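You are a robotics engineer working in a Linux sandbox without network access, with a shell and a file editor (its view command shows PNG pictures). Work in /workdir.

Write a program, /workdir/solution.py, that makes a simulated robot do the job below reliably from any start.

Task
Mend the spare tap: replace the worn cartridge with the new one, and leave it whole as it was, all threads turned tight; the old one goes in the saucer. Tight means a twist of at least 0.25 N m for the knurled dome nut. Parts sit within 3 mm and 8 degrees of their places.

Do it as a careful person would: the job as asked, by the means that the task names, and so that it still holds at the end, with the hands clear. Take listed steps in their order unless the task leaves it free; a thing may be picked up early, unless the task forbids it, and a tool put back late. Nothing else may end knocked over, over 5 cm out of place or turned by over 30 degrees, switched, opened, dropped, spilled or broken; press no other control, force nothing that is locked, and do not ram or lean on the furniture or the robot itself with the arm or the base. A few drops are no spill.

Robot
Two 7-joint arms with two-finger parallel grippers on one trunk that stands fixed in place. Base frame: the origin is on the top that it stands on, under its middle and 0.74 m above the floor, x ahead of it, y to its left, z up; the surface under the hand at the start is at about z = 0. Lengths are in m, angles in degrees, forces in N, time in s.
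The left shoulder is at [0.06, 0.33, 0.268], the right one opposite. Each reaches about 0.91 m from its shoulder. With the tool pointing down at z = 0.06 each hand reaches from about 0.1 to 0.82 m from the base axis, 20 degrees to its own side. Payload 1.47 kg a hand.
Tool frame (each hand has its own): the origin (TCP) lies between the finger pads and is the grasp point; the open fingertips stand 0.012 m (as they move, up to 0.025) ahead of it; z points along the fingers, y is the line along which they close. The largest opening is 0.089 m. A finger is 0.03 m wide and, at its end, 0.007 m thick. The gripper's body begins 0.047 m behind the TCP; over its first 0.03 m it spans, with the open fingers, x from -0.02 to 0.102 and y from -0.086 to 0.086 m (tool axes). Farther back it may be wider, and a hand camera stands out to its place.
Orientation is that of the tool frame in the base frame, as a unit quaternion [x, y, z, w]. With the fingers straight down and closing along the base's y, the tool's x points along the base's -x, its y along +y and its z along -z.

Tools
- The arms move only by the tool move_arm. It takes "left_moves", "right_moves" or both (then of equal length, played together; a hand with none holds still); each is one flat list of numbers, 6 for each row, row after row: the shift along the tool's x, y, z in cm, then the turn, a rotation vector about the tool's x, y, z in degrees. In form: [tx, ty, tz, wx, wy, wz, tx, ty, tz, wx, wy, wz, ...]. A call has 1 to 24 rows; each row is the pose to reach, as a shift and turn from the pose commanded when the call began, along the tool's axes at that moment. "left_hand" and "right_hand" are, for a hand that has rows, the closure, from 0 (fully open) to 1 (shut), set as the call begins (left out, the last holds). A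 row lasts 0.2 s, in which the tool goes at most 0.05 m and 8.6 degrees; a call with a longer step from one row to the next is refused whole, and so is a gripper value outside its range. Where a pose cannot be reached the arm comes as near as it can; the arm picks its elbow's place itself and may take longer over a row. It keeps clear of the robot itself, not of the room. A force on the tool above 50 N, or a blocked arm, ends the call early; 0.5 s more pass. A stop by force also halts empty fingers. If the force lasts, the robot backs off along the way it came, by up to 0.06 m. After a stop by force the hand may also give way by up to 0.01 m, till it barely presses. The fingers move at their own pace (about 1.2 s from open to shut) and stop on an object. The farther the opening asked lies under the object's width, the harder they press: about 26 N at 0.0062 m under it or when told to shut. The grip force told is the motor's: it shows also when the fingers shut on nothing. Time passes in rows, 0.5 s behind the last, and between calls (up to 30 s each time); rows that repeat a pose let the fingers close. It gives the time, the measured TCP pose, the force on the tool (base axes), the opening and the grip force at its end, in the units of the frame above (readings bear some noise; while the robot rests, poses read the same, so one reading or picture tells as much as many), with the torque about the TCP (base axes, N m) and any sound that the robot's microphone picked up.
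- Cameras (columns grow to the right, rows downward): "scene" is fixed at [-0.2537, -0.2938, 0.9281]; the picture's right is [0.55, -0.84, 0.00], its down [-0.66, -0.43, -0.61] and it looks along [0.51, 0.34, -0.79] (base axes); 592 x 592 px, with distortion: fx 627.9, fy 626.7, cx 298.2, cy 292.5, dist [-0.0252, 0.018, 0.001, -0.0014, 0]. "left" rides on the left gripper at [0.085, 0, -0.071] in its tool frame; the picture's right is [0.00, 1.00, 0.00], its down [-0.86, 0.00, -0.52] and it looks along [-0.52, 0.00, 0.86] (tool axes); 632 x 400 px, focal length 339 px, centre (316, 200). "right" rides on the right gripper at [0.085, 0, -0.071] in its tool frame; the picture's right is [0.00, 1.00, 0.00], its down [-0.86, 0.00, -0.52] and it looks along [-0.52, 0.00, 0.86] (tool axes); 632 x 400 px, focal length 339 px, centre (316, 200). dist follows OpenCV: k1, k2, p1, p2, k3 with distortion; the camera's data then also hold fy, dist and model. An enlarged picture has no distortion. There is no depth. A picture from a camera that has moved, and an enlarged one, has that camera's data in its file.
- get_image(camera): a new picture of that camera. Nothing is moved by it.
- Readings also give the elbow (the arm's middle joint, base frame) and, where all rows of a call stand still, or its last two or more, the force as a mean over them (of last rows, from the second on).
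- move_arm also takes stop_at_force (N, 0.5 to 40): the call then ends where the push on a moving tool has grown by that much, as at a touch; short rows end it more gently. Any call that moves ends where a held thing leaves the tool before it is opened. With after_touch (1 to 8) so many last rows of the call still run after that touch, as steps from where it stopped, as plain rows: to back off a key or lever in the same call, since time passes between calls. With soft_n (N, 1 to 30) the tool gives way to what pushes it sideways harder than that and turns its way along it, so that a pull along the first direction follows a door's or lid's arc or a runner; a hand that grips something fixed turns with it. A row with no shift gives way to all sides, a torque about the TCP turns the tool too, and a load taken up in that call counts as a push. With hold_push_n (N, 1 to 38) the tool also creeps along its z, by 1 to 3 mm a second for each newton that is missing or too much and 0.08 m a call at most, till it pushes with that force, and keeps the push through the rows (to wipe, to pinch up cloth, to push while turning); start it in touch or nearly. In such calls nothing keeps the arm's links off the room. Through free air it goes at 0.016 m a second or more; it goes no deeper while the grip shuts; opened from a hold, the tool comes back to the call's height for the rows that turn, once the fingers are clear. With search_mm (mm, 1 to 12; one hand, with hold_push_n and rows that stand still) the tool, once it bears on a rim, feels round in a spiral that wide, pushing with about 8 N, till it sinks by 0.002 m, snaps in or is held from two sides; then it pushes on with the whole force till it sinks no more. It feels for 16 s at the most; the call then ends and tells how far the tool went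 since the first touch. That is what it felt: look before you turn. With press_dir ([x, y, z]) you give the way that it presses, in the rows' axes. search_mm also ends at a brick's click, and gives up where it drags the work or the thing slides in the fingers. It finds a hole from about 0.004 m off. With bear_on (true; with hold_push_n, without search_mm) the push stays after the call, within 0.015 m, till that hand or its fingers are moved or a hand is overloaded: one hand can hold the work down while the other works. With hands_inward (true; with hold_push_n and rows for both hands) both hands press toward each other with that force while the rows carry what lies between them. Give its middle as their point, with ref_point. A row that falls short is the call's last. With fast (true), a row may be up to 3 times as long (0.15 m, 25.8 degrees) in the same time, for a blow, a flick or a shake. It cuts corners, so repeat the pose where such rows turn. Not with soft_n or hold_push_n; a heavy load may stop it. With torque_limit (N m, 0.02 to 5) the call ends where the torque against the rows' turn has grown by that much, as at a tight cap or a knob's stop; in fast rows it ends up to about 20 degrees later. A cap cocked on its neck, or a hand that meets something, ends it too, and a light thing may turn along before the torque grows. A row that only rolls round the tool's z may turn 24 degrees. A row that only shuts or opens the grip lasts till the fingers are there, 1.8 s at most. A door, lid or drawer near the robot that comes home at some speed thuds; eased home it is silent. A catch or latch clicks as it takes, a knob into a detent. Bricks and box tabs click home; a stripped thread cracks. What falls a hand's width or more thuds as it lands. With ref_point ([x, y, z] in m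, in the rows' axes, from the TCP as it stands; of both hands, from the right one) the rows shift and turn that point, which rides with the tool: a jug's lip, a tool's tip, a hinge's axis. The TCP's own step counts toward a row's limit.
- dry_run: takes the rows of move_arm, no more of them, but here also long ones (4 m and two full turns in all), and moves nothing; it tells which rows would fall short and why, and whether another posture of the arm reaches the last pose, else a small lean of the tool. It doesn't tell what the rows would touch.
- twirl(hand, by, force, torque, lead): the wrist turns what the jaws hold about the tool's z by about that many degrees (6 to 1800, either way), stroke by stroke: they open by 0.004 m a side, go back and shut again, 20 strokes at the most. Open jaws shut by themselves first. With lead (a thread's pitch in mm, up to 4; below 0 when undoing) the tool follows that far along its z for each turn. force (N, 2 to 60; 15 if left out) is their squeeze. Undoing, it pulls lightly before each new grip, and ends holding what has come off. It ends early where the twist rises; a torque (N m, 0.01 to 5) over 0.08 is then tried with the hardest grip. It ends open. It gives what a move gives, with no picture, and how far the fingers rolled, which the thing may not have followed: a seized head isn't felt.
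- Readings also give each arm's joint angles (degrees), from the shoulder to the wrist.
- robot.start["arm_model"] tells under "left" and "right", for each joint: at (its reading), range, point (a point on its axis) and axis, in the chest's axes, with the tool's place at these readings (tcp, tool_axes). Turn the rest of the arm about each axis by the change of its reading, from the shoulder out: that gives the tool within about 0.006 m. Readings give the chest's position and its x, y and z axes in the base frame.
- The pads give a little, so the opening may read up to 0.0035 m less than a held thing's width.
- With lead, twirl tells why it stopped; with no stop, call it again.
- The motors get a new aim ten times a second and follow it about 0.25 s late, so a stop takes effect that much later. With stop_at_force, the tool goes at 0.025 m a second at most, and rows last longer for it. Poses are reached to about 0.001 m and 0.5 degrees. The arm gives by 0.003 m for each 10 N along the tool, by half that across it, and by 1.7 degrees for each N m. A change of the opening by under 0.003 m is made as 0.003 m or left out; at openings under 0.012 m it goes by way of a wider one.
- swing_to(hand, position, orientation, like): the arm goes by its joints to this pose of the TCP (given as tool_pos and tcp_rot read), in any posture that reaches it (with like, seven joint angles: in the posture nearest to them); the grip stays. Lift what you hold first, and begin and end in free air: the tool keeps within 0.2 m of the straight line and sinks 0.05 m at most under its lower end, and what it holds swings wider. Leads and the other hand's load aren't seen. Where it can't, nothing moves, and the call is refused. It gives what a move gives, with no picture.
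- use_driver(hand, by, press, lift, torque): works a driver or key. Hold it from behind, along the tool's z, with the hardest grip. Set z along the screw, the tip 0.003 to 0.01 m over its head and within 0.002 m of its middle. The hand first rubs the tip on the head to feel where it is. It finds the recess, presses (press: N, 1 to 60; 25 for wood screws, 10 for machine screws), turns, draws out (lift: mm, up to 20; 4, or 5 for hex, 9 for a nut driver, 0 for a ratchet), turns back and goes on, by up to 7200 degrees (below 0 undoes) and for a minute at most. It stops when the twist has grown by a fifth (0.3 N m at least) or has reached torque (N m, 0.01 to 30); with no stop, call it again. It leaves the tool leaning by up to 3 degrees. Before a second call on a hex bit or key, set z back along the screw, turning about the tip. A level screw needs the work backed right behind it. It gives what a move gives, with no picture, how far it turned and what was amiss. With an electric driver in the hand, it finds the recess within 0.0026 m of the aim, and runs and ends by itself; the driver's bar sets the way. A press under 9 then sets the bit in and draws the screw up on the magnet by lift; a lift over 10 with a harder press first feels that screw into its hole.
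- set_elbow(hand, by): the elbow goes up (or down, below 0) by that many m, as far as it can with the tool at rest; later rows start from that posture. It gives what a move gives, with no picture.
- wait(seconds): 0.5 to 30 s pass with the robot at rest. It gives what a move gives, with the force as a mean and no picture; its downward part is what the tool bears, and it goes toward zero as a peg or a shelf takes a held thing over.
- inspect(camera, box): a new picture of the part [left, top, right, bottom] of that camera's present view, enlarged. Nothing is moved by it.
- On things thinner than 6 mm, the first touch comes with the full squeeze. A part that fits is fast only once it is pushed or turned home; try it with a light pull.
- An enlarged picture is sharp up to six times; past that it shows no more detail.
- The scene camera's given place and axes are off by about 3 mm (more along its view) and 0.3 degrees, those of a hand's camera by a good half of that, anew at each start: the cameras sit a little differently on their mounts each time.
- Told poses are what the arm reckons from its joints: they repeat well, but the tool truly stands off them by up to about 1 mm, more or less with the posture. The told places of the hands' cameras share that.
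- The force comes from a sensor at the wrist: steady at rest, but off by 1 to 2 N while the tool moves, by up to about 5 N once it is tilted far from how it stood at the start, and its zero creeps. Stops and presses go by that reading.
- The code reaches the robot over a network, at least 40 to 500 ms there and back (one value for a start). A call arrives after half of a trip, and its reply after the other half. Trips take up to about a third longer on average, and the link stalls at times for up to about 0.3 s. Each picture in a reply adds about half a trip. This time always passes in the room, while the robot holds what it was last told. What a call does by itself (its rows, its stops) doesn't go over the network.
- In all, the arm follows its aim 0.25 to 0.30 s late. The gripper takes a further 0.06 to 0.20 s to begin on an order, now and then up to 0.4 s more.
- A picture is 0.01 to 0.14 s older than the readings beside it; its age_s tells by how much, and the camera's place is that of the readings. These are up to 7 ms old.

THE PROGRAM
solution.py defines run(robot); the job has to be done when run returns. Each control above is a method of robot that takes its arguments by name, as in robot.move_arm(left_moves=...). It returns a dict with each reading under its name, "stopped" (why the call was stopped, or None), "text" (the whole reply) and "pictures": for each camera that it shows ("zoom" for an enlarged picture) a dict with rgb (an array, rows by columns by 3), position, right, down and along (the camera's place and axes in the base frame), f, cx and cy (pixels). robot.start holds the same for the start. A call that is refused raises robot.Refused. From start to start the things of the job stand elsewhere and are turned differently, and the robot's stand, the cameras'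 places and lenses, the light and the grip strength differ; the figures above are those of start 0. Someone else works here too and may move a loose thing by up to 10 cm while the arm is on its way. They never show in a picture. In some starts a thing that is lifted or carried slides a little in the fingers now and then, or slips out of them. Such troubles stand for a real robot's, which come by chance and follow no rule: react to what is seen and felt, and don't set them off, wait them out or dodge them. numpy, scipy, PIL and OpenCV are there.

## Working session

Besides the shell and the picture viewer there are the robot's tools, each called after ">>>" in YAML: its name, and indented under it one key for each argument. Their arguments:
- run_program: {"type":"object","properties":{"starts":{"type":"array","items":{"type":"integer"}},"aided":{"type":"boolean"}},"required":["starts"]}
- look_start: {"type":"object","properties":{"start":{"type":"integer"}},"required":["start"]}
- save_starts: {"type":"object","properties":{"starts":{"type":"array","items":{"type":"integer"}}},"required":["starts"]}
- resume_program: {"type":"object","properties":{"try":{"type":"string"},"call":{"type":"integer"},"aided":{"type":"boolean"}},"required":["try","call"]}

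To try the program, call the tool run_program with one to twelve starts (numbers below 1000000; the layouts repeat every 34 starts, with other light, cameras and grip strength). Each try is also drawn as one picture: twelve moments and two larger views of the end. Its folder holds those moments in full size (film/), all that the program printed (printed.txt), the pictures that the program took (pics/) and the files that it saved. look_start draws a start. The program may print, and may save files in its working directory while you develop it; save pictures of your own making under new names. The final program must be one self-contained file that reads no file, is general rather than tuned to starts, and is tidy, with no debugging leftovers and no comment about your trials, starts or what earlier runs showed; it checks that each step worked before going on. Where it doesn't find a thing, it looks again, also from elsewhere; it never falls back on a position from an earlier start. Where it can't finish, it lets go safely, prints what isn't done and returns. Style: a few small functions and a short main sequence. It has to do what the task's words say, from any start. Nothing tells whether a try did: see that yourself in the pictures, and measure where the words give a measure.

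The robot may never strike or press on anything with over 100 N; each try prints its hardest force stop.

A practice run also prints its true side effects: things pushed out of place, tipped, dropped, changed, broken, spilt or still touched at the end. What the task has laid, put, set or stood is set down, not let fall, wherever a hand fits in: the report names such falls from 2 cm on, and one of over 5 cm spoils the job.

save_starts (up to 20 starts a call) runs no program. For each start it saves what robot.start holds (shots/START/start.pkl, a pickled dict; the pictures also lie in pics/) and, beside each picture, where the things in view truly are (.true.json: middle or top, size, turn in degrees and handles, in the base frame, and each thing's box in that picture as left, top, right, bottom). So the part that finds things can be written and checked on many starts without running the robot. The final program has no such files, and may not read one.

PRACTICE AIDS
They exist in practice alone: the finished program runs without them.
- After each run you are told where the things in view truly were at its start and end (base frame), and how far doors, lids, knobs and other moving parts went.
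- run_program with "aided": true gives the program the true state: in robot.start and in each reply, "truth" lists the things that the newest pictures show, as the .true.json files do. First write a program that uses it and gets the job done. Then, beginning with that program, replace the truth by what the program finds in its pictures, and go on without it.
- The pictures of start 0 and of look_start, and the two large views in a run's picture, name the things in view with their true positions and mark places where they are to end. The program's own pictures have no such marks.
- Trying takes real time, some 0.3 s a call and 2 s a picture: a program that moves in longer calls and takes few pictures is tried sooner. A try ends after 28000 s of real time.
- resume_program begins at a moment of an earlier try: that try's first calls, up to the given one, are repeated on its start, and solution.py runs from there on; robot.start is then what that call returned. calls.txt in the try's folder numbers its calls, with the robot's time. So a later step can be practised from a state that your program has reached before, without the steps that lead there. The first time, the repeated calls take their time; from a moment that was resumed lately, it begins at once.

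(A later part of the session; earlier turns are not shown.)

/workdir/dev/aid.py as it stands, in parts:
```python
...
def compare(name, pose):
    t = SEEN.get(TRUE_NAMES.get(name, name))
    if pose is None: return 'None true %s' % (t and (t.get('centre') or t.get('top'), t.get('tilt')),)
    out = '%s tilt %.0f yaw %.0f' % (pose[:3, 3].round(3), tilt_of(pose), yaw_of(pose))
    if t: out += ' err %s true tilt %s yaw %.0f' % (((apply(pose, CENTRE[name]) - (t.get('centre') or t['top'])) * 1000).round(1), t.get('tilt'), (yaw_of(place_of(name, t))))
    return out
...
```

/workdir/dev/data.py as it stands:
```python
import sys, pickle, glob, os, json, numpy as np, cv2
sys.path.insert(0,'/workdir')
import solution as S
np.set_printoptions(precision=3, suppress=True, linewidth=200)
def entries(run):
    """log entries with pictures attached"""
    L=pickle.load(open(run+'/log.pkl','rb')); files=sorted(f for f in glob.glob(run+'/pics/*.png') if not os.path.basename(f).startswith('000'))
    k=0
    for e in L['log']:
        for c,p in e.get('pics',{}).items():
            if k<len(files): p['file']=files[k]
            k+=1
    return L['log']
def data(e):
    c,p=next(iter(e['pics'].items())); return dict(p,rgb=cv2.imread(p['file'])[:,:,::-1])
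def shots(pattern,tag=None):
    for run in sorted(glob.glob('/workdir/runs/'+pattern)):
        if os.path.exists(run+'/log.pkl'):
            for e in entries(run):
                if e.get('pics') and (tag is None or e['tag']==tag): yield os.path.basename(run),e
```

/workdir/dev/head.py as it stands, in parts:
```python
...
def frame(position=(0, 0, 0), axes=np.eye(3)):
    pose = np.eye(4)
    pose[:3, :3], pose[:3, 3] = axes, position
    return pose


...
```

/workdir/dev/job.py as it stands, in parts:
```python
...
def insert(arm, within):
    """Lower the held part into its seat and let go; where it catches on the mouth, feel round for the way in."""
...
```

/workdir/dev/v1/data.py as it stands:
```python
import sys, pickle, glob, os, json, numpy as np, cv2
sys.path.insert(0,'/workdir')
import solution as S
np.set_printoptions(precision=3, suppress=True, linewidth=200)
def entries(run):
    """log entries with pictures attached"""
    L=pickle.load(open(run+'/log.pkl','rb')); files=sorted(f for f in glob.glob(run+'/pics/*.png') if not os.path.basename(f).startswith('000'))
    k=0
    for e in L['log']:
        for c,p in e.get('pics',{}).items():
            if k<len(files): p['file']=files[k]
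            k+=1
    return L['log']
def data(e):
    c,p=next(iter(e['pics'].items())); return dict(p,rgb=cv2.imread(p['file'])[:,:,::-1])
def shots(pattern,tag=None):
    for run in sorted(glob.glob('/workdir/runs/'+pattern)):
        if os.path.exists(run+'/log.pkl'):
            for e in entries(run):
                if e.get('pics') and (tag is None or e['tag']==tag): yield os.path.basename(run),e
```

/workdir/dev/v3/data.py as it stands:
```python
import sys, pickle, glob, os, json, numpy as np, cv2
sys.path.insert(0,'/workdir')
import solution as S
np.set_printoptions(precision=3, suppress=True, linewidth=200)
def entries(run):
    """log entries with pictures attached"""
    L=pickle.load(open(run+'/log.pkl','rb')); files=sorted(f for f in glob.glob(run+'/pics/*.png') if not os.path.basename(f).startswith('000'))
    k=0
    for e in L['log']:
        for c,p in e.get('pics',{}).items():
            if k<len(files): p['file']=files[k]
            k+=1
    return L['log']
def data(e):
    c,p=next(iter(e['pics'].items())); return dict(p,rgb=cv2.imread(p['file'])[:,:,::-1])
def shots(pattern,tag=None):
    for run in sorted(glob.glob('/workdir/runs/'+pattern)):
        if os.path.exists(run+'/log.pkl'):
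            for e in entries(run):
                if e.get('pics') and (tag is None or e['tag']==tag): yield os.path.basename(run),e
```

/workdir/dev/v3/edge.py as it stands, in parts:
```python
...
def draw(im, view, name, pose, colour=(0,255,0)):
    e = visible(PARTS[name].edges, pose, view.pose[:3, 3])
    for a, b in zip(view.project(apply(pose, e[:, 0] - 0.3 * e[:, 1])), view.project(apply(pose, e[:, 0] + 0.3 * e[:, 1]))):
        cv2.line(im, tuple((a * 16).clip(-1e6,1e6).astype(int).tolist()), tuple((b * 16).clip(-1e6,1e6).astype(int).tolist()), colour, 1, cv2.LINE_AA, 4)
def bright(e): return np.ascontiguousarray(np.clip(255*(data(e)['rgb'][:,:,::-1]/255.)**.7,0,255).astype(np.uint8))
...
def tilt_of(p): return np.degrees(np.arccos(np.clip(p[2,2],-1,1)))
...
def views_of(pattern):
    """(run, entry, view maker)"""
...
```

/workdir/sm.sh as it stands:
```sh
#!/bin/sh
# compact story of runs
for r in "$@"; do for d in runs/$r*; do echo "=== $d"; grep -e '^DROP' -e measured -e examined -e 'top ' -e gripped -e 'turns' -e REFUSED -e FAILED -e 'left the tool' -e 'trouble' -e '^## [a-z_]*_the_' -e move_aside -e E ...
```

>>> run_program:
  starts: [306,307,308,309,310,311,312,313,314,315]
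  aided: true

```text
start 306: the program ran to its end; ended at 429 s after 305 calls; force stops 0; side effects: none; picture: runs/025_start306/film.png
truly, at the start (base frame, m): new cartridge middle [0.238, -0.064, 0.033], turned 96.0 degrees; knurled dome nut middle [0.17, 0.08, 0.128], turned -90.0 degrees; tap handle middle [0.17, 0.115, 0.165], turned -90.0 degrees; leaflet middle [0.439, 0.171, 0.133], turned -95.0 degrees
truly, at the end (base frame, m): new cartridge middle [0.238, -0.064, 0.033], turned 96.0 degrees; knurled dome nut middle [0.17, 0.08, 0.128], turned -90.0 degrees; tap handle middle [0.541, 0.639, 0.012], turned 180.0 degrees; worn cartridge middle [0.169, 0.08, 0.129], turned -90.0 degrees; scrap tray top [0.19, -0.21, 0.004], turned -90.0 degrees; leaflet middle [0.445, 0.17, 0.133], turned -96.0 degrees; saucer middle [0.19, -0.21, 0.012], turned -90.0 degrees
mend_the_fall: the handle is not where it should be
mend_the_fall: the left hand has no grip on the handle
mend_the_fall: the left hand has no grip on the handle
mend_the_fall: the left hand has no grip on the handle
mend_the_fall: the left hand has no grip on the handle
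mend_the_fall: the handle is not where it should be
mend_the_fall: the left hand has no grip on the handle
mend_the_fall: the left hand has no grip on the handle
mend_the_fall: the left hand has no grip on the handle
mend_the_fall: the left hand has no grip on the handle
mend_the_fall: the left hand has no grip on the handle
mend_the_fall: the left hand has no grip on the handle
calls 305 sim 428.9 cpu 107

start 307: the program ran to its end; ended at 1360 s after 921 calls; force stops 0; side effects: tap handle is still touched; picture: runs/025_start307/film.png
truly, at the start (base frame, m): new cartridge middle [0.048, 0.129, 0.033], turned 2.0 degrees; knurled dome nut middle [0.17, 0.08, 0.128], turned -90.0 degrees; tap handle middle [0.17, 0.115, 0.165], turned -90.0 degrees; leaflet middle [0.437, 0.176, 0.133], turned -81.0 degrees
truly, at the end (base frame, m): new cartridge middle [0.048, 0.129, 0.033], turned 2.0 degrees; knurled dome nut middle [0.17, 0.08, 0.128], turned -90.0 degrees; tap handle middle [0.409, -0.225, 0.094], turned 90.0 degrees; worn cartridge middle [0.169, 0.08, 0.129], turned -90.0 degrees; scrap tray top [0.166, -0.138, 0.004], turned 97.0 degrees; saucer middle [0.166, -0.138, 0.012], turned 97.0 degrees; tape measure middle [0.52, -0.39, 0.033], turned -70.0 degrees; leaflet middle [0.441, 0.176, 0.133], turned -82.0 degrees
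take_off_the_handle: the handle is not where it should be
throw: the handle is not where it should be
throw: the handle is not where it should be
throw: the handle is not where it should be
stood up 0 at 314.8
throw: the left arm was stopped on its way
throw: the handle is not where it should be
stood up 1 at 602.6
mend_the_fall: the handle is not where it should be
stood up 2 at 788.2
mend_the_fall: the handle is not where it should be
mend_the_fall: the left arm cannot get there
mend_the_fall: the left arm cannot get there
mend_the_fall: the handle is not where it should be
mend_the_fall: the left arm cannot get there
mend_the_fall: the handle is not where it should be
mend_the_fall: the left arm cannot get there
mend_the_fall: the handle is not where it should be
mend_the_fall: the handle is not where it should be
mend_the_fall: the left arm cannot get there
mend_the_fall: the handle is not where it should be
stood up 3 at 1197.8
stood up 4 at 1243.0
throw: the left arm was stopped on its way
throw: the handle is not where it should be
^^^^^^^^^^^^^^^^^^^^^^^^^^^
  File "solution.py", line 1385, in logged_call
    if time.time() - T0[0] > 1320: raise Overtime()
                                   ^^^^^^^^^^^^^^^^
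<run_path>.Overtime

calls 921 sim 1360.0 cpu 283

start 308: the program ran to its end; ended at 977 s after 632 calls; force stops 0; side effects: none; picture: runs/025_start308/film.png
truly, at the start (base frame, m): new cartridge middle [0.075, -0.079, 0.033], turned 18.0 degrees; knurled dome nut middle [0.17, 0.18, 0.128], turned -90.0 degrees; tap handle middle [0.17, 0.215, 0.165], turned -90.0 degrees; scrap tray top [0.19, -0.11, 0.004], turned -90.0 degrees; leaflet middle [0.421, 0.204, 0.133], turned -85.0 degrees
truly, at the end (base frame, m): new cartridge middle [0.075, -0.079, 0.033], turned 18.0 degrees; knurled dome nut middle [0.17, 0.18, 0.128], turned -90.0 degrees; tap handle middle [0.435, 0.022, 0.014], turned 85.0 degrees; worn cartridge middle [0.169, 0.18, 0.129], turned -90.0 degrees; scrap tray top [0.19, -0.11, 0.004], turned -90.0 degrees; leaflet middle [0.455, 0.217, 0.133], turned -79.0 degrees
mend_the_fall: the handle is not where it should be
mend_the_fall: the left hand has no grip on the handle
mend_the_fall: the handle is not where it should be
mend_the_fall: the left hand has no grip on the handle
mend_the_fall: the left hand has no grip on the handle
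mend_the_fall: the handle is not where it should be
mend_the_fall: the handle is not where it should be
mend_the_fall: the handle is not where it should be
mend_the_fall: the left hand has no grip on the handle
mend_the_fall: the left hand has no grip on the handle
mend_the_fall: the left hand has no grip on the handle
mend_the_fall: the left hand has no grip on the handle
calls 632 sim 975.9 cpu 233

start 309: the program ran to its end; ended at 1479 s after 880 calls; force stops 0; side effects: none; picture: runs/025_start309/film.png
truly, at the start (base frame, m): new cartridge middle [0.036, -0.101, 0.033], turned -124.0 degrees; knurled dome nut middle [0.17, 0.13, 0.128], turned -90.0 degrees; tap handle middle [0.17, 0.165, 0.165], turned -90.0 degrees; scrap tray top [0.19, -0.021, 0.004], turned -46.0 degrees; leaflet middle [0.455, 0.174, 0.133], turned -90.0 degrees
truly, at the end (base frame, m): new cartridge middle [0.036, -0.101, 0.033], turned -124.0 degrees; knurled dome nut middle [0.17, 0.13, 0.128], turned -90.0 degrees; tap handle middle [0.34, -0.114, 0.017], turned -88.0 degrees; worn cartridge middle [0.169, 0.13, 0.129], turned -90.0 degrees; scrap tray top [0.191, -0.02, 0.004], turned -48.0 degrees; tape measure middle [0.52, -0.34, 0.033], turned -70.0 degrees; saucer middle [0.191, -0.02, 0.012], turned -48.0 degrees; leaflet middle [0.456, 0.174, 0.133], turned -90.0 degrees
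stood up 0 at 124.8
stood up 1 at 273.9
mend_the_fall: the handle is not where it should be
mend_the_fall: the handle is not where it should be
mend_the_fall: the handle is not where it should be
mend_the_fall: the handle is not where it should be
mend_the_fall: the handle is not where it should be
stood up 2 at 740.9
stood up 3 at 787.5
mend_the_fall: the handle is not where it should be
mend_the_fall: the handle is not where it should be
mend_the_fall: the handle is not where it should be
mend_the_fall: the handle is not where it should be
mend_the_fall: the handle is not where it should be
mend_the_fall: the handle is not where it should be
mend_the_fall: the handle is not where it should be
mend_the_fall: the handle is not where it should be
stood up 4 at 1314.2
rows).tolist()}, **options)
  File "solution.py", line 1385, in logged_call
    if time.time() - T0[0] > 1320: raise Overtime()
                                   ^^^^^^^^^^^^^^^^
<run_path>.Overtime

calls 880 sim 1478.1 cpu 229

start 310: the program ran to its end; ended at 414 s after 325 calls; force stops 0; side effects: none; picture: runs/025_start310/film.png
truly, at the start (base frame, m): new cartridge middle [0.091, -0.04, 0.033], turned 103.0 degrees; knurled dome nut middle [0.17, 0.08, 0.128], turned -90.0 degrees; tap handle middle [0.17, 0.115, 0.165], turned -90.0 degrees; leaflet middle [0.466, 0.194, 0.133], turned -90.0 degrees
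truly, at the end (base frame, m): new cartridge middle [0.382, -0.19, 0.033], turned -88.0 degrees; knurled dome nut middle [0.17, 0.08, 0.128], turned -90.0 degrees; tap handle middle [0.17, 0.115, 0.165], turned -90.0 degrees; scrap tray top [0.19, -0.21, 0.004], turned -90.0 degrees; tape measure middle [0.52, -0.39, 0.033], turned -70.0 degrees; saucer middle [0.19, -0.21, 0.012], turned -90.0 degrees
stood up 0 at 90.2
stood up 1 at 126.5
stood up 2 at 170.2
stood up 3 at 255.1
stood up 4 at 296.8
stood up 5 at 330.2
stood up 6 at 368.7
stood up 7 at 414.1
calls 325 sim 414.1 cpu 33

start 311: the program ran to its end; ended at 613 s after 442 calls; force stops 0; side effects: none; picture: runs/025_start311/film.png
truly, at the start (base frame, m): new cartridge middle [0.014, -0.1, 0.033], turned 91.0 degrees; knurled dome nut middle [0.17, 0.08, 0.128], turned -90.0 degrees; tap handle middle [0.17, 0.115, 0.165], turned -90.0 degrees; scrap tray top [0.19, -0.21, 0.004], turned -90.0 degrees; leaflet middle [0.456, -0.005, 0.133], turned -100.0 degrees; saucer middle [0.19, -0.21, 0.012], turned -90.0 degrees
truly, at the end (base frame, m): new cartridge middle [0.331, 0.295, 0.033], turned 60.0 degrees; knurled dome nut middle [0.17, 0.08, 0.128], turned -90.0 degrees; tap handle middle [0.17, 0.115, 0.165], turned -90.0 degrees; scrap tray top [0.214, -0.208, 0.004], turned -74.0 degrees; leaflet middle [0.456, -0.005, 0.133], turned -100.0 degrees
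stood up 0 at 105.8
mend_the_fall: the left hand has no grip on the new cartridge
stood up 1 at 229.0
stood up 2 at 319.7
stood up 3 at 402.8
stood up 4 at 441.4
stood up 5 at 483.2
stood up 6 at 520.1
stood up 7 at 611.9
calls 442 sim 611.9 cpu 54

start 312: the program ran to its end; ended at 1605 s after 1136 calls; force stops 0; side effects: tap dome on the floor; picture: runs/025_start312/film.png
truly, at the start (base frame, m): new cartridge middle [0.127, -0.074, 0.033], turned 130.0 degrees; knurled dome nut middle [0.17, 0.08, 0.128], turned -90.0 degrees; tap handle middle [0.17, 0.115, 0.165], turned -90.0 degrees; scrap tray top [0.19, -0.21, 0.004], turned -90.0 degrees; leaflet middle [0.428, 0.035, 0.133], turned -85.0 degrees
truly, at the end (base frame, m): new cartridge middle [0.127, -0.074, 0.033], turned 130.0 degrees; tap handle middle [0.229, -0.054, 0.021], turned -30.0 degrees; worn cartridge middle [0.169, 0.08, 0.13], turned -90.0 degrees; scrap tray top [0.19, -0.21, 0.004], turned -90.0 degrees; leaflet middle [0.428, 0.035, 0.133], turned -85.0 degrees
mend_the_fall: the nut is nowhere to be seen
mend_the_fall: the nut is nowhere to be seen
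mend_the_fall: the nut is nowhere to be seen
mend_the_fall: the nut is nowhere to be seen
mend_the_fall: the nut is nowhere to be seen
mend_the_fall: the nut is nowhere to be seen
mend_the_fall: the nut is nowhere to be seen
mend_the_fall: the nut is nowhere to be seen
mend_the_fall: the nut is nowhere to be seen
rows).tolist()}, **options)
  File "solution.py", line 1385, in logged_call
    if time.time() - T0[0] > 1320: raise Overtime()
                                   ^^^^^^^^^^^^^^^^
<run_path>.Overtime

calls 1136 sim 1603.1 cpu 184

start 313: the program ran to its end; ended at 1257 s after 862 calls; force stops 0; side effects: tap handle is still touched; picture: runs/025_start313/film.png
truly, at the start (base frame, m): new cartridge middle [0.111, -0.04, 0.033], turned 46.0 degrees; knurled dome nut middle [0.17, 0.08, 0.128], turned -90.0 degrees; tap handle middle [0.17, 0.115, 0.165], turned -90.0 degrees; scrap tray top [0.19, -0.21, 0.004], turned -90.0 degrees; leaflet middle [0.481, 0.131, 0.133], turned -96.0 degrees
truly, at the end (base frame, m): new cartridge middle [0.111, -0.04, 0.033], turned 46.0 degrees; knurled dome nut middle [0.17, 0.08, 0.128], turned -90.0 degrees; tap handle middle [0.257, 0.262, 0.017], turned -28.0 degrees; scrap tray top [0.19, -0.21, 0.004], turned -90.0 degrees; leaflet middle [0.481, 0.131, 0.133], turned -96.0 degrees
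stood up 0 at 147.6
mend_the_fall: the handle is not where it should be
mend_the_fall: the handle is not where it should be
mend_the_fall: the handle is not where it should be
mend_the_fall: the handle is not where it should be
mend_the_fall: the handle is not where it should be
stood up 1 at 666.4
mend_the_fall: the handle is not where it should be
mend_the_fall: the handle is not where it should be
mend_the_fall: the handle is not where it should be
mend_the_fall: the handle is not where it should be
mend_the_fall: the handle is not where it should be
mend_the_fall: the handle is not where it should be
mend_the_fall: the handle is not where it should be
mend_the_fall: the handle is not where it should be
mend_the_fall: the handle is not where it should be
mend_the_fall: the handle is not where it should be
mend_the_fall: the handle is not where it should be
mend_the_fall: the handle is not where it should be
calls 862 sim 1256.7 cpu 214

start 314: the program ran to its end; ended at 818 s after 661 calls; force stops 0; side effects: none; picture: runs/025_start314/film.png
truly, at the start (base frame, m): new cartridge middle [0.039, 0.094, 0.033], turned -101.0 degrees; knurled dome nut middle [0.17, 0.13, 0.128], turned -90.0 degrees; tap handle middle [0.17, 0.165, 0.165], turned -90.0 degrees; leaflet middle [0.429, 0.096, 0.133], turned -100.0 degrees
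truly, at the end (base frame, m): new cartridge middle [0.32, 0.405, 0.033], turned -67.0 degrees; knurled dome nut middle [0.17, 0.13, 0.128], turned -90.0 degrees; tap handle middle [0.17, 0.165, 0.165], turned -90.0 degrees; scrap tray top [0.19, -0.16, 0.004], turned -90.0 degrees; leaflet middle [0.429, 0.096, 0.133], turned -100.0 degrees
stood up 0 at 165.6
throw: the new cartridge is not where it should be
stood up 1 at 302.4
stood up 2 at 455.9
stood up 3 at 510.2
stood up 4 at 587.2
stood up 5 at 672.1
stood up 6 at 709.0
stood up 7 at 817.5
calls 661 sim 817.5 cpu 86

start 315: the program ran to its end; ended at 1294 s after 940 calls; force stops 0; side effects: none; picture: runs/025_start315/film.png
truly, at the start (base frame, m): new cartridge middle [0.005, -0.125, 0.033], turned -60.0 degrees; knurled dome nut middle [0.17, -0.02, 0.128], turned -90.0 degrees; tap handle middle [0.17, 0.015, 0.165], turned -90.0 degrees; scrap tray top [0.178, -0.196, 0.004], turned 79.0 degrees; leaflet middle [0.464, -0.054, 0.133], turned -100.0 degrees; tape measure middle [0.52, -0.49, 0.033], turned -70.0 degrees; saucer middle [0.178, -0.196, 0.012], turned 79.0 degrees
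truly, at the end (base frame, m): new cartridge middle [0.005, -0.125, 0.033], turned -60.0 degrees; knurled dome nut middle [0.17, -0.02, 0.128], turned -83.0 degrees; tap handle middle [0.251, 0.167, 0.017], turned -30.0 degrees; worn cartridge middle [0.169, -0.02, 0.13], turned -90.0 degrees; scrap tray top [0.178, -0.196, 0.004], turned 79.0 degrees; leaflet middle [0.464, -0.054, 0.133], turned -100.0 degrees
mend_the_fall: the handle is not where it should be
mend_the_fall: the handle is not where it should be
mend_the_fall: the handle is not where it should be
mend_the_fall: the handle is not where it should be
mend_the_fall: the handle is not where it should be
mend_the_fall: the handle is not where it should be
mend_the_fall: the handle is not where it should be
mend_the_fall: the handle is not where it should be
mend_the_fall: the handle is not where it should be
mend_the_fall: the handle is not where it should be
mend_the_fall: the handle is not where it should be
rows).tolist()}, **options)
  File "solution.py", line 1385, in logged_call
    if time.time() - T0[0] > 1320: raise Overtime()
                                   ^^^^^^^^^^^^^^^^
<run_path>.Overtime

calls 940 sim 1293.4 cpu 347
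```

```bash
cd /workdir; W=135 ./sm.sh 025_start313 025_start309 | grep -v -e measured -e "^## mend" -e move_aside | uniq | sed 's/ true tilt/ T/; s/examined handle/ex/; s/ \[[^]]*\] \([01]\.[0-9][0-9]\)/ \1/' | head -90
```

```text
=== runs/025_start313
## find_the_things:
## take_off_the_handle:
DROP handle [0.2895 0.4799 0.1299]
 ex 0.00 None true ([0.467, 0.458, 0.021], 0) 3 s
 ex 1.12 [0.499 0.444 0. ] tilt 0 yaw 156 err [-0.4 0.3 0. ] T 0 yaw 156 3 s
## trouble the left hand has no grip on the handle
 gripped handle w 0.0145 o 0.0161 lean 0 at [0.075 0. 0.033] ways [(0, 0), (2, 5)]
 ex 1.05 [0.311 0.419 0. ] tilt 0 yaw 60 err [2.3 1.5 0. ] T 0 yaw 60 3 s
DROP handle [ 0.2598 -0.0697 0.1298]
 ex 0.00 None true ([0.371, -0.099, 0.012], 171) 3 s
 ex 0.73 [0.408 0.142 0.021] tilt 89 yaw 76 err [ 25. 279.5 4. ] T 171 yaw 160 3 s
 ex 0.99 [ 0.406 -0.111 0.031] tilt 173 yaw 160 err [1.1 1.3 2. ] T 171 yaw 160 3 s
 gripped handle w 0.042 o 0.0429 lean 61 at [-0.002 0.005 0.004] ways [(50, 93), (51, 98)]
 ex 0.94 [ 0.383 -0.224 0.026] tilt 108 yaw 27 err [ 1.1 -0.6 -0. ] T 106 yaw 26 4 s
## trouble the handle lost
 ex 0.91 [ 0.383 -0.226 0.025] tilt 101 yaw 27 err [ 0.4 -0.4 -0.1] T 100 yaw 26 3 s
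## trouble the handle lost
 ex 0.91 [ 0.385 -0.229 0.024] tilt 92 yaw 27 err [0.6 0.4 0.4] T 92 yaw 26 3 s
## trouble the handle lost
 ex 0.92 [ 0.385 -0.232 0.022] tilt 91 yaw 25 err [ 1.4 -0.1 -0.9] T 92 yaw 25 3 s
## trouble the handle lost
 ex 0.92 [ 0.384 -0.242 0.024] tilt 99 yaw 25 err [ 1.3 -0.5 -0. ] T 100 yaw 25 3 s
## trouble the handle lost
 ex 1.04 [ 0.363 -0.216 0.032] tilt 172 yaw 38 err [0.5 0. 2.5] T 171 yaw 37 3 s
 gripped handle w 0.042 o 0.0429 lean 31 at [-0. 0.008 0.008] ways [(63, 100), (64, 95)]
 ex 1.01 [0.292 0.258 0.025] tilt 104 yaw 147 err [0.3 1. 0.3] T 103 yaw 148 3 s
 gripped handle w 0.042 o 0.0424 lean 16 at [0. 0.001 0.007] ways [(25, 34), (27, 29)]
 ex 1.16 [0.288 0.249 0. ] tilt 0 yaw -147 err [-1.2 1.1 0. ] T 0 yaw -146 3 s
DROP handle [0.2999 0.2496 0.1299]
 ex 1.16 [0.307 0.203 0.031] tilt 174 yaw 30 err [0.6 0.4 1.8] T 171 yaw 30 3 s
 gripped handle w 0.042 o 0.0429 lean 30 at [0.001 0.002 0.01 ] ways [(60, 99), (61, 94)]
 ex 0.97 [0.308 0.409 0.031] tilt 101 yaw -176 err [ 1.2 -1.1 3.5] T 103 yaw -179 3 s
## trouble the handle lost
 ex 1.13 [0.31 0.416 0.031] tilt 172 yaw 163 err [1. 1. 2.] T 171 yaw 164 3 s
 gripped handle w 0.042 o 0.0429 lean 46 at [-0.002 0.003 0.005] ways [(52, 100), (53, 95)]
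 ex 1.03 [0.295 0.261 0.025] tilt 104 yaw 149 err [0.1 1.1 0.3] T 103 yaw 148 3 s
## trouble the handle lost
 ex 1.03 [0.297 0.261 0.024] tilt 101 yaw 149 err [ 0.3 0.6 -0.4] T 100 yaw 149 3 s
## trouble the handle lost
 ex 1.05 [0.297 0.261 0.025] tilt 102 yaw 149 err [0.2 1.1 0.3] T 100 yaw 149 3 s
## trouble the handle lost
 ex 1.04 [0.298 0.261 0.024] tilt 101 yaw 148 err [0.3 1.1 0.5] T 100 yaw 149 3 s
## trouble the handle lost
 ex 1.04 [0.298 0.261 0.024] tilt 101 yaw 149 err [-0.3 0.8 -0.2] T 100 yaw 149 3 s
## trouble the handle lost
 ex 1.05 [0.299 0.26 0.024] tilt 100 yaw 149 err [0.8 0.7 0. ] T 100 yaw 149 3 s
## trouble the handle lost
 ex 1.06 [0.298 0.261 0.024] tilt 101 yaw 149 err [ 0.2 0.9 -0.1] T 100 yaw 149 3 s
## trouble the handle lost
 ex 1.03 [0.298 0.261 0.024] tilt 101 yaw 149 err [0.2 1.1 0.2] T 100 yaw 149 3 s
## trouble the handle lost
 ex 1.05 [0.299 0.261 0.024] tilt 101 yaw 148 err [-0.3 1.3 0.2] T 100 yaw 149 3 s
## trouble the handle lost
 ex 1.08 [0.3 0.261 0.024] tilt 101 yaw 149 err [ 0.5 1.1 -0.6] T 100 yaw 149 3 s
## trouble the handle lost
 ex 1.05 [0.303 0.259 0.027] tilt 169 yaw 169 err [0.7 1.6 1. ] T 171 yaw 170 3 s
 gripped handle w 0.042 o 0.0429 lean 19 at [-0.001 0.007 0.007] ways [(69, 98), (71, 93)]
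 ex 1.02 [0.297 0.263 0.025] tilt 104 yaw 152 err [-0.2 0.6 -0.2] T 103 yaw 151 3 s
## trouble the handle lost
=== runs/025_start309
## find_the_things:
## take_off_the_handle:
DROP handle [ 0.1699 -0.21 0.1303]
 ex 0.97 [ 0.18 -0.292 0. ] tilt 0 yaw 114 err [-1.1 -0.2 0. ] T 0 yaw 114 3 s
## trouble the left hand has no grip on the handle
 gripped handle w 0.0145 o 0.0159 lean 15 at [ 0.075 -0. 0.032] ways [(1, 0), (2, 5)]
 ex 1.05 [ 0.279 -0.191 0. ] tilt 0 yaw 150 err [-1.4 -0.9 0. ] T 0 yaw 150 3 s
DROP handle [0.2902 0.4701 0.1295]
 ex 0.00 None true ([0.331, 0.299, 0.021], 0) 2 s
 ex 1.12 [0.31 0.27 0. ] tilt 0 yaw 53 err [ 0.1 -1.1 -0. ] T 0 yaw 53 3 s
DROP handle [ 0.2801 -0.1901 0.1298]
 ex 0.00 None true ([0.17, -0.147, 0.012], 171) 3 s
 ex 1.13 [ 0.133 -0.145 0.029] tilt 173 yaw -3 err [ 0.2 -0.3 0.8] T 171 yaw -3 3 s
 gripped handle w 0.042 o 0.0423 lean 3 at [-0.001 -0.001 0.016] ways [(90, 179), (92, 176)]
 ex 1.08 [ 0.327 -0.152 0.028] tilt 172 yaw 60 err [ 0.4 -1. 0.2] T 171 yaw 59 3 s
 gripped handle w 0.042 o 0.0423 lean 17 at [-0.001 -0.007 0.007] ways [(69, 99), (71, 94)]
270 457.3 move_arm l {'stop_at_force': 20} p [ 0.3231 -0.1511 0.0738] yaw -28.4 SLIP stopped in row 10 (left hand): the held thing left
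## trouble the handle lost
 ex 1.06 [ 0.337 -0.152 0.028] tilt 172 yaw 60 err [ 0.5 -0.4 0.3] T 171 yaw 60 3 s
 gripped handle w 0.042 o 0.0423 lean 16 at [-0.001 -0.007 0.007] ways [(69, 99), (71, 94)]
 ex 1.01 [ 0.317 -0.152 0.025] tilt 105 yaw 90 err [ 0.2 -0.5 0.2] T 103 yaw 91 3 s
## trouble the handle lost
 ex 1.01 [ 0.316 -0.151 0.024] tilt 100 yaw 90 err [ 0.4 -0.1 -0.3] T 100 yaw 91 3 s
## trouble the handle lost
 ex 0.99 [ 0.316 -0.152 0.024] tilt 101 yaw 90 err [ 0.4 -0.3 -0.3] T 100 yaw 91 3 s
## trouble the handle lost
 ex 1.04 [ 0.316 -0.152 0.024] tilt 101 yaw 90 err [ 0.5 -0.2 -0.3] T 100 yaw 91 3 s
## trouble the handle lost
 ex 0.99 [ 0.316 -0.152 0.024] tilt 100 yaw 90 err [ 0.3 -0.3 -0.1] T 100 yaw 91 3 s
```

```bash
cd /workdir; python3 - <<'E'
import sys; sys.path.insert(0,'dev')
from edge import *
import re
for r,es,make in views_of('025_start313'):
    L=entries('/workdir/runs/'+r)
    ims=[]; n=0
    for i,e in enumerate(L):
        if e.get('tag','').startswith('take_hold') and e['control']=='move_arm' and e['stopped'] and 'handle' in e['places']:
            P=e['places']['handle']; s='left' if 'left_moves' in e['kw'] else 'right'
            T=frame(e[s+'_tool_pos'],Rot.from_quat(e[s+'_tcp_rot']).as_matrix()); G=inv(P)@T
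            print(i+1,'tilt %.0f'%tilt_of(P),'o',e[s+'_opening'],'tcp',T[:3,3],'in part',G[:3,3],'z',G[:3,2].round(2),'y',G[:3,1].round(2),'F',e[s+'_wrist_force'],'left',np.round(np.array(e['kw'][s+'_moves'][-6:-3]),1),e['stopped'][:17]); n+=1
            if n==8:
                zs=[x for x in L[:i] if x['control']=='inspect'][-4:]
                for x in zs:
                    im=bright(x); a=im.copy(); draw(a,make(x),'handle',P); ims+= [im,a]
    ims=[cv2.resize(i,(400,400)) for i in ims]
    cv2.imwrite('/tmp/m.png',np.vstack([np.hstack(ims[0::2]),np.hstack(ims[1::2])]))
E
```

```text
259 tilt 108 o 0.0601 tcp [ 0.376 -0.203  0.052] in part [ 0.002 -0.031  0.013] z [ 0.01  0.98 -0.21] y [ 1.   -0.01  0.  ] F [0.9, 0.6, 0.2] left [0. 0. 5.] stopped in row 3 
281 tilt 101 o 0.0601 tcp [ 0.377 -0.203  0.053] in part [ 0.002 -0.032  0.017] z [ 0.01  0.95 -0.32] y [-1.    0.01 -0.  ] F [0.5, 0.5, 0.9] left [0. 0. 5.] stopped in row 3 
304 tilt 92 o 0.0601 tcp [ 0.385 -0.213  0.053] in part [ 0.001 -0.03   0.013] z [ 0.01  0.97 -0.23] y [ 1.   -0.01 -0.  ] F [-0.5, -0.1, 1.2] left [-0. -0.  5.] stopped in row 3 
326 tilt 91 o 0.0603 tcp [ 0.383 -0.218  0.049] in part [-0.    -0.027  0.013] z [ 0.01  0.97 -0.25] y [ 1.   -0.01  0.  ] F [-0.6, 0.3, 1.9] left [0. 0. 5.] stopped in row 3 
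348 tilt 99 o 0.0601 tcp [ 0.379 -0.219  0.052] in part [ 0.002 -0.032  0.018] z [ 0.01  0.93 -0.36] y [-1.    0.01 -0.  ] F [0.7, 0.4, -0.5] left [0. 0. 5.] stopped in row 3 
517 tilt 101 o 0.0601 tcp [0.301 0.433 0.054] in part [0.001 0.028 0.02 ] z [-0.   -0.95 -0.32] y [-1.  0.  0.] F [1.1, 0.2, -0.5] left [-0.  0.  5.] stopped in row 3 
542 tilt 172 o 0.0601 tcp [0.309 0.408 0.033] in part [-0.001 -0.007 -0.002] z [0.   0.76 0.65] y [-1.   -0.    0.01] F [0.8, -1.3, 1.3] left [-0.  0.  5.] stopped in row 3 
575 tilt 104 o 0.0601 tcp [0.287 0.25  0.05 ] in part [-0.    -0.028  0.007] z [ 0.    1.   -0.01] y [ 1. -0. -0.] F [0.6, -0.8, -0.3] left [ 0. -0.  5.] stopped in row 3 
599 tilt 101 o 0.0601 tcp [0.287 0.247 0.052] in part [-0.001 -0.03   0.012] z [ 0.    1.   -0.07] y [ 1. -0.  0.] F [0.9, -0.9, 0.9] left [0. 0. 5.] stopped in row 3 
623 tilt 102 o 0.0601 tcp [0.282 0.238 0.051] in part [-0.001 -0.032  0.022] z [ 0.    0.95 -0.32] y [-1.  0. -0.] F [0.3, -1.3, 1.5] left [-0. -0.  5.] stopped in row 3 
648 tilt 101 o 0.0601 tcp [0.287 0.246 0.051] in part [-0.001 -0.029  0.012] z [ 0.    1.   -0.06] y [ 1. -0.  0.] F [0.1, -0.8, 3.1] left [ 0. -0.  5.] stopped in row 3 
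672 tilt 101 o 0.0603 tcp [0.287 0.247 0.051] in part [-0.    -0.03   0.012] z [ 0.    1.   -0.06] y [ 1. -0. -0.] F [-0.7, -0.7, 2.5] left [0. 0. 5.] stopped in row 3 
696 tilt 100 o 0.0601 tcp [0.287 0.246 0.051] in part [-0.    -0.03   0.013] z [ 0.    1.   -0.08] y [ 1. -0. -0.] F [-0.2, -0.9, 1.1] left [0. 0. 5.] stopped in row 3 
720 tilt 101 o 0.0603 tcp [0.287 0.246 0.051] in part [-0.    -0.03   0.012] z [ 0.    1.   -0.06] y [ 1. -0. -0.] F [-0.3, -0.2, 1.6] left [ 0. -0.  5.] stopped in row 3 
744 tilt 101 o 0.0601 tcp [0.287 0.246 0.051] in part [-0.001 -0.029  0.013] z [-0.    1.   -0.06] y [ 1.  0. -0.] F [0.2, -0.5, 1.4] left [0. 0. 5.] stopped in row 3 
768 tilt 101 o 0.0601 tcp [0.283 0.239 0.052] in part [-0.    -0.032  0.021] z [ 0.    0.95 -0.32] y [-1.  0.  0.] F [0.2, -1.0, 1.3] left [-0. -0.  5.] stopped in row 3 
797 tilt 101 o 0.0601 tcp [0.282 0.242 0.052] in part [ 0.002 -0.032  0.02 ] z [ 0.01  0.94 -0.34] y [ 1.   -0.01  0.  ] F [1.1, 0.1, -0.2] left [0. 0. 5.] stopped in row 3 
862 tilt 104 o 0.0601 tcp [0.282 0.24  0.052] in part [-0.001 -0.032  0.02 ] z [ 0.    0.96 -0.28] y [ 1. -0.  0.] F [-0.5, -1.5, 1.5] left [-0.  0.  5.] stopped in row 3 
```

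View /tmp/m.png

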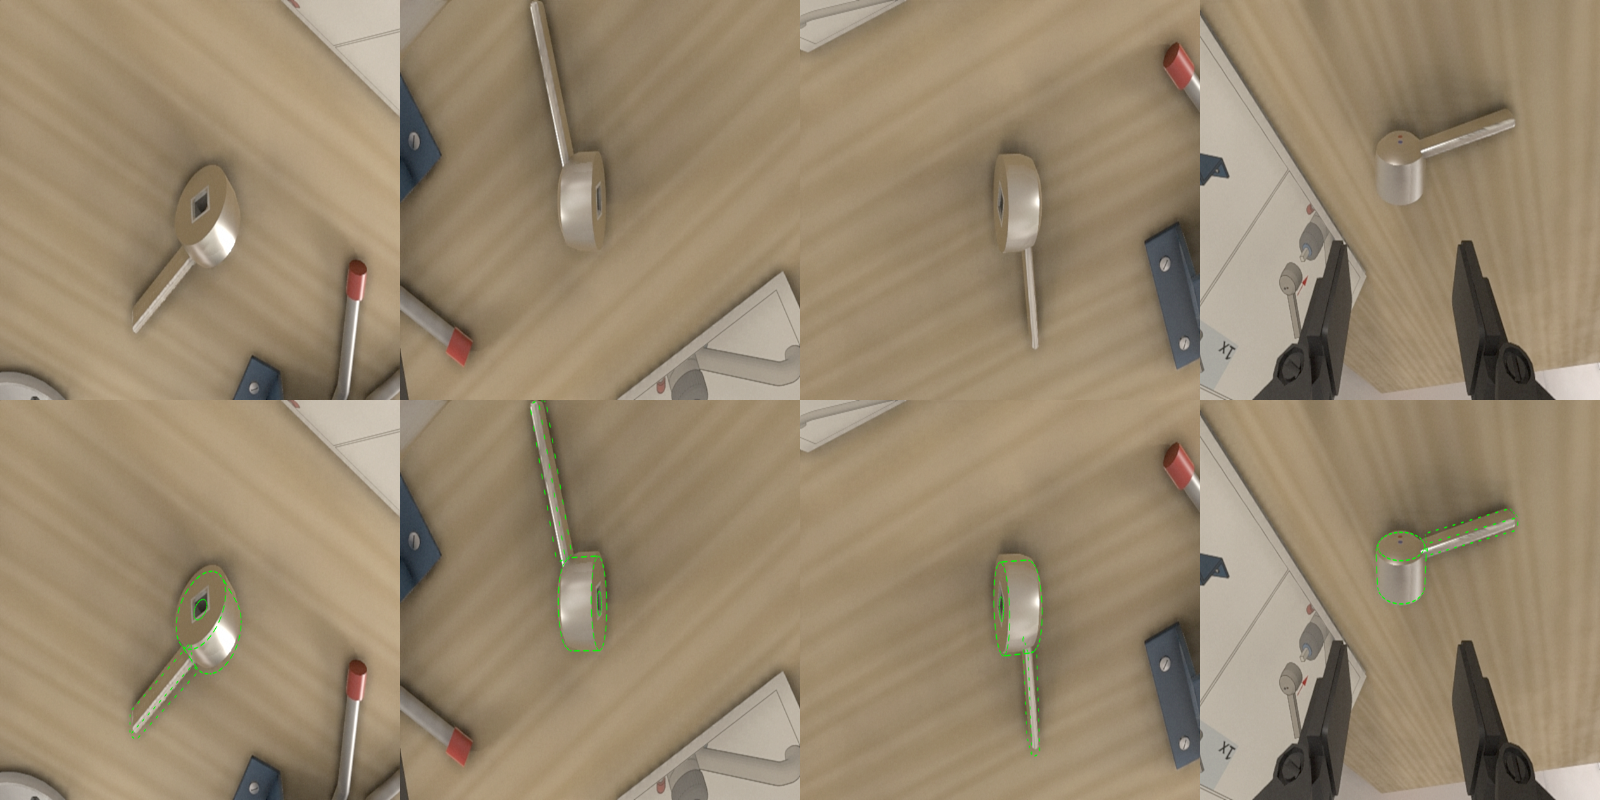

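```bash
cd /workdir; W=135 ./sm.sh 025_start307 025_start308 025_start306 025_start315 | grep -v -e measured -e "^## mend" -e move_aside | sed 's/ true tilt/ T/; s/examined handle/ex/; s/ \[[^]]*\] \([01]\.[0-9][0-9]\)/ \1/; s/ err \[[^]]*\]//; s/ [0-9]* s$//; s/## trouble/!/' | uniq | awk '/^===/{n=0} {n++; if(n>12 || $0 ~ /===/ || 1) print}' | cut -c1-100 | awk '/start307/{f=1} /start308/{f=2} /start306/{f=3} /start315/{f=4} {c[f]++; if((f==1&&c[f]>24&&c[f]<62)||(f==2&&c[f]<20)||(f==3&&c[f]<10)||(f==4&&c[f]<22)) print}'
```

```text
 ex 0.00 None true ([0.498, -0.221, 0.012], 171)
 ex 1.04 [ 0.462 -0.228 0.03 ] tilt 172 yaw 14 T 171 yaw 12
 gripped handle w 0.042 o 0.0424 lean 31 at [0.001 0.009 0.007] ways [(63, 98), (64, 93)]
 ex 1.00 [ 0.389 -0.191 0.025] tilt 105 yaw -91 T 103 yaw -91
 gripped handle w 0.0065 o 0.006 lean 13 at [0.043 0.002 0.028] ways [(26, 38), (28, 33)]
 ex 1.07 [ 0.332 -0.151 0. ] tilt 0 yaw -96 T 0 yaw -97
DROP handle [ 0.3506 -0.1501 0.1306]
 ex 0.00 None true ([0.288, -0.083, 0.021], 0)
 ex 0.98 [ 0.255 -0.071 0. ] tilt 0 yaw -16 T 0 yaw -17
DROP handle [ 0.3099 -0.0798 0.1299]
 ex 0.00 None true ([0.39, -0.136, 0.012], 171)
 ex 1.05 [ 0.425 -0.12 0.032] tilt 174 yaw -158 T 171 yaw -159
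 gripped handle w 0.042 o 0.0428 lean 31 at [-0.002 0.006 0.007] ways [(62, 97), (64, 92)]
460 716.3 swing_to r p [ 0.3916 -0.1446 0.1269] yaw -108.8 SLIP 
! the handle lost
 ex 0.00 None true ([0.247, -0.266, 0.021], 0)
 ex 1.02 [ 0.253 -0.299 0. ] tilt 0 yaw 104 T 0 yaw 102
DROP handle [0.2196 0.5504 0.1301]
 ex 1.08 [0.159 0.574 0.031] tilt 174 yaw 38 T 171 yaw 38
 gripped handle w 0.042 o 0.0428 lean 31 at [ 0.003 -0.002 0.01 ] ways [(62, 96), (63, 91)]
 ex 0.95 [0.231 0.545 0.026] tilt 105 yaw -90 T 103 yaw -89
! the handle lost
 ex 0.96 [0.231 0.545 0.026] tilt 105 yaw -89 T 103 yaw -89
618 swing_to REFUSED it found no way there; nothing moved
619 swing_to REFUSED it found no way there; nothing moved
! the left arm cannot get there
623 swing_to REFUSED it found no way there; nothing moved
624 swing_to REFUSED it found no way there; nothing moved
! the left arm cannot get there
! the handle lost
 ex 0.98 [0.232 0.545 0.025] tilt 102 yaw -90 T 100 yaw -89
652 swing_to REFUSED it found no way there; nothing moved
653 swing_to REFUSED it found no way there; nothing moved
! the left arm cannot get there
! the handle lost
 ex 0.95 [0.232 0.545 0.025] tilt 102 yaw -90 T 100 yaw -89
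681 swing_to REFUSED it found no way there; nothing moved
=== runs/025_start308
## find_the_things:
## take_off_the_handle:
DROP handle [ 0.4399 -0.1201 0.1295]
 ex 0.00 None true ([0.407, 0.015, 0.014], 173)
 ex 0.70 [0.358 0.108 0.05 ] tilt 94 yaw -80 T 173 yaw -70
 ex 0.00 None true ([0.407, 0.015, 0.014], 173)
! the handle lost
 ex 0.00 None true ([0.407, 0.015, 0.014], 173)
 ex 0.67 [0.358 0.105 0.07 ] tilt 95 yaw -77 T 173 yaw -70
 ex 0.00 None true ([0.407, 0.015, 0.014], 173)
! the left hand has no grip on the handle
! the handle lost
 ex 0.00 None true ([0.41, 0.015, 0.014], 173)
 ex 0.67 [0.365 0.087 0.021] tilt 91 yaw -80 T 173 yaw -72
! the left hand has no grip on the handle
! the handle lost
 ex 0.68 [0.382 0.068 0.024] tilt 100 yaw 92 T 173 yaw -81
 ex 0.00 None true ([0.419, 0.016, 0.014], 173)
=== runs/025_start306
## find_the_things:
## take_off_the_handle:
DROP handle [0.3406 0.5203 0.1301]
 ex 0.00 None true ([0.541, 0.639, 0.012], 171)
 ex 0.71 [0.326 0.284 0.021] tilt 87 yaw 86 T 171 yaw -0
! the handle lost
 ex 0.67 [0.316 0.148 0.021] tilt 81 yaw 92 T 171 yaw -0
 ex 0.71 [0.369 0.183 0.036] tilt 96 yaw 80 T 171 yaw -0
=== runs/025_start315
## find_the_things:
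## take_off_the_handle:
DROP handle [0.2802 0.2702 0.1296]
 ex 1.00 [0.28 0.224 0.032] tilt 174 yaw 28 T 171 yaw 28
 gripped handle w 0.042 o 0.0427 lean 30 at [0.001 0.001 0.01 ] ways [(62, 96), (63, 91)]
 ex 0.75 [0.308 0.218 0.025] tilt 102 yaw -28 T 103 yaw -28
 ex 0.77 [0.308 0.218 0.025] tilt 101 yaw -29 T 103 yaw -28
 ex 0.00 None true ([0.328, 0.184, 0.017], 103)
! the handle lost
 ex 0.81 [0.303 0.224 0.024] tilt 100 yaw -28 T 100 yaw -28
 ex 0.82 [0.302 0.224 0.024] tilt 100 yaw -28 T 100 yaw -28
 ex 0.00 None true ([0.323, 0.189, 0.017], 100)
! the handle lost
 ex 0.97 [0.282 0.208 0.032] tilt 174 yaw -39 T 171 yaw -40
 gripped handle w 0.042 o 0.0427 lean 30 at [0.002 0.004 0.008] ways [(62, 98), (64, 93)]
 ex 0.73 [0.288 0.166 0.025] tilt 104 yaw 147 T 105 yaw 149
 ex 0.78 [0.289 0.166 0.025] tilt 103 yaw 149 T 105 yaw 149
 ex 0.00 None true ([0.249, 0.165, 0.017], 105)
! the handle lost
 ex 0.78 [0.289 0.167 0.025] tilt 102 yaw 149 T 105 yaw 149
```

```bash
cd /workdir/dev && wc -l *.py && cat mk.sh && cat head.py kin.py parts.py
```

```text
   118 aid.py
   206 arm.py
    43 base.py
   126 bench.py
    20 data.py
    75 drop.py
    10 e0.py
    24 e1.py
    29 edge.py
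    36 fake.py
    75 head.py
   422 job.py
    99 kin.py
   101 kin_old.py
    11 lay.py
   188 look.py
    12 meas.py
    32 ov.py
    18 ov2.py
    89 parts.py
    19 rest.py
   168 see.py
    12 show.py
    20 slip.py
     7 sub.py
    21 t_close.py
    13 t_hover.py
    33 t_kin.py
    27 t_post.py
     6 t_r2.py
    15 t_right.py
    24 t_route.py
    29 t_see.py
    13 t_survey.py
    17 t_tap.py
    17 t_tap2.py
    14 t_wide.py
    18 tri.py
    21 tumble.py
    47 x1.py
  2275 totalcat: mk.sh: No such file or directory
```

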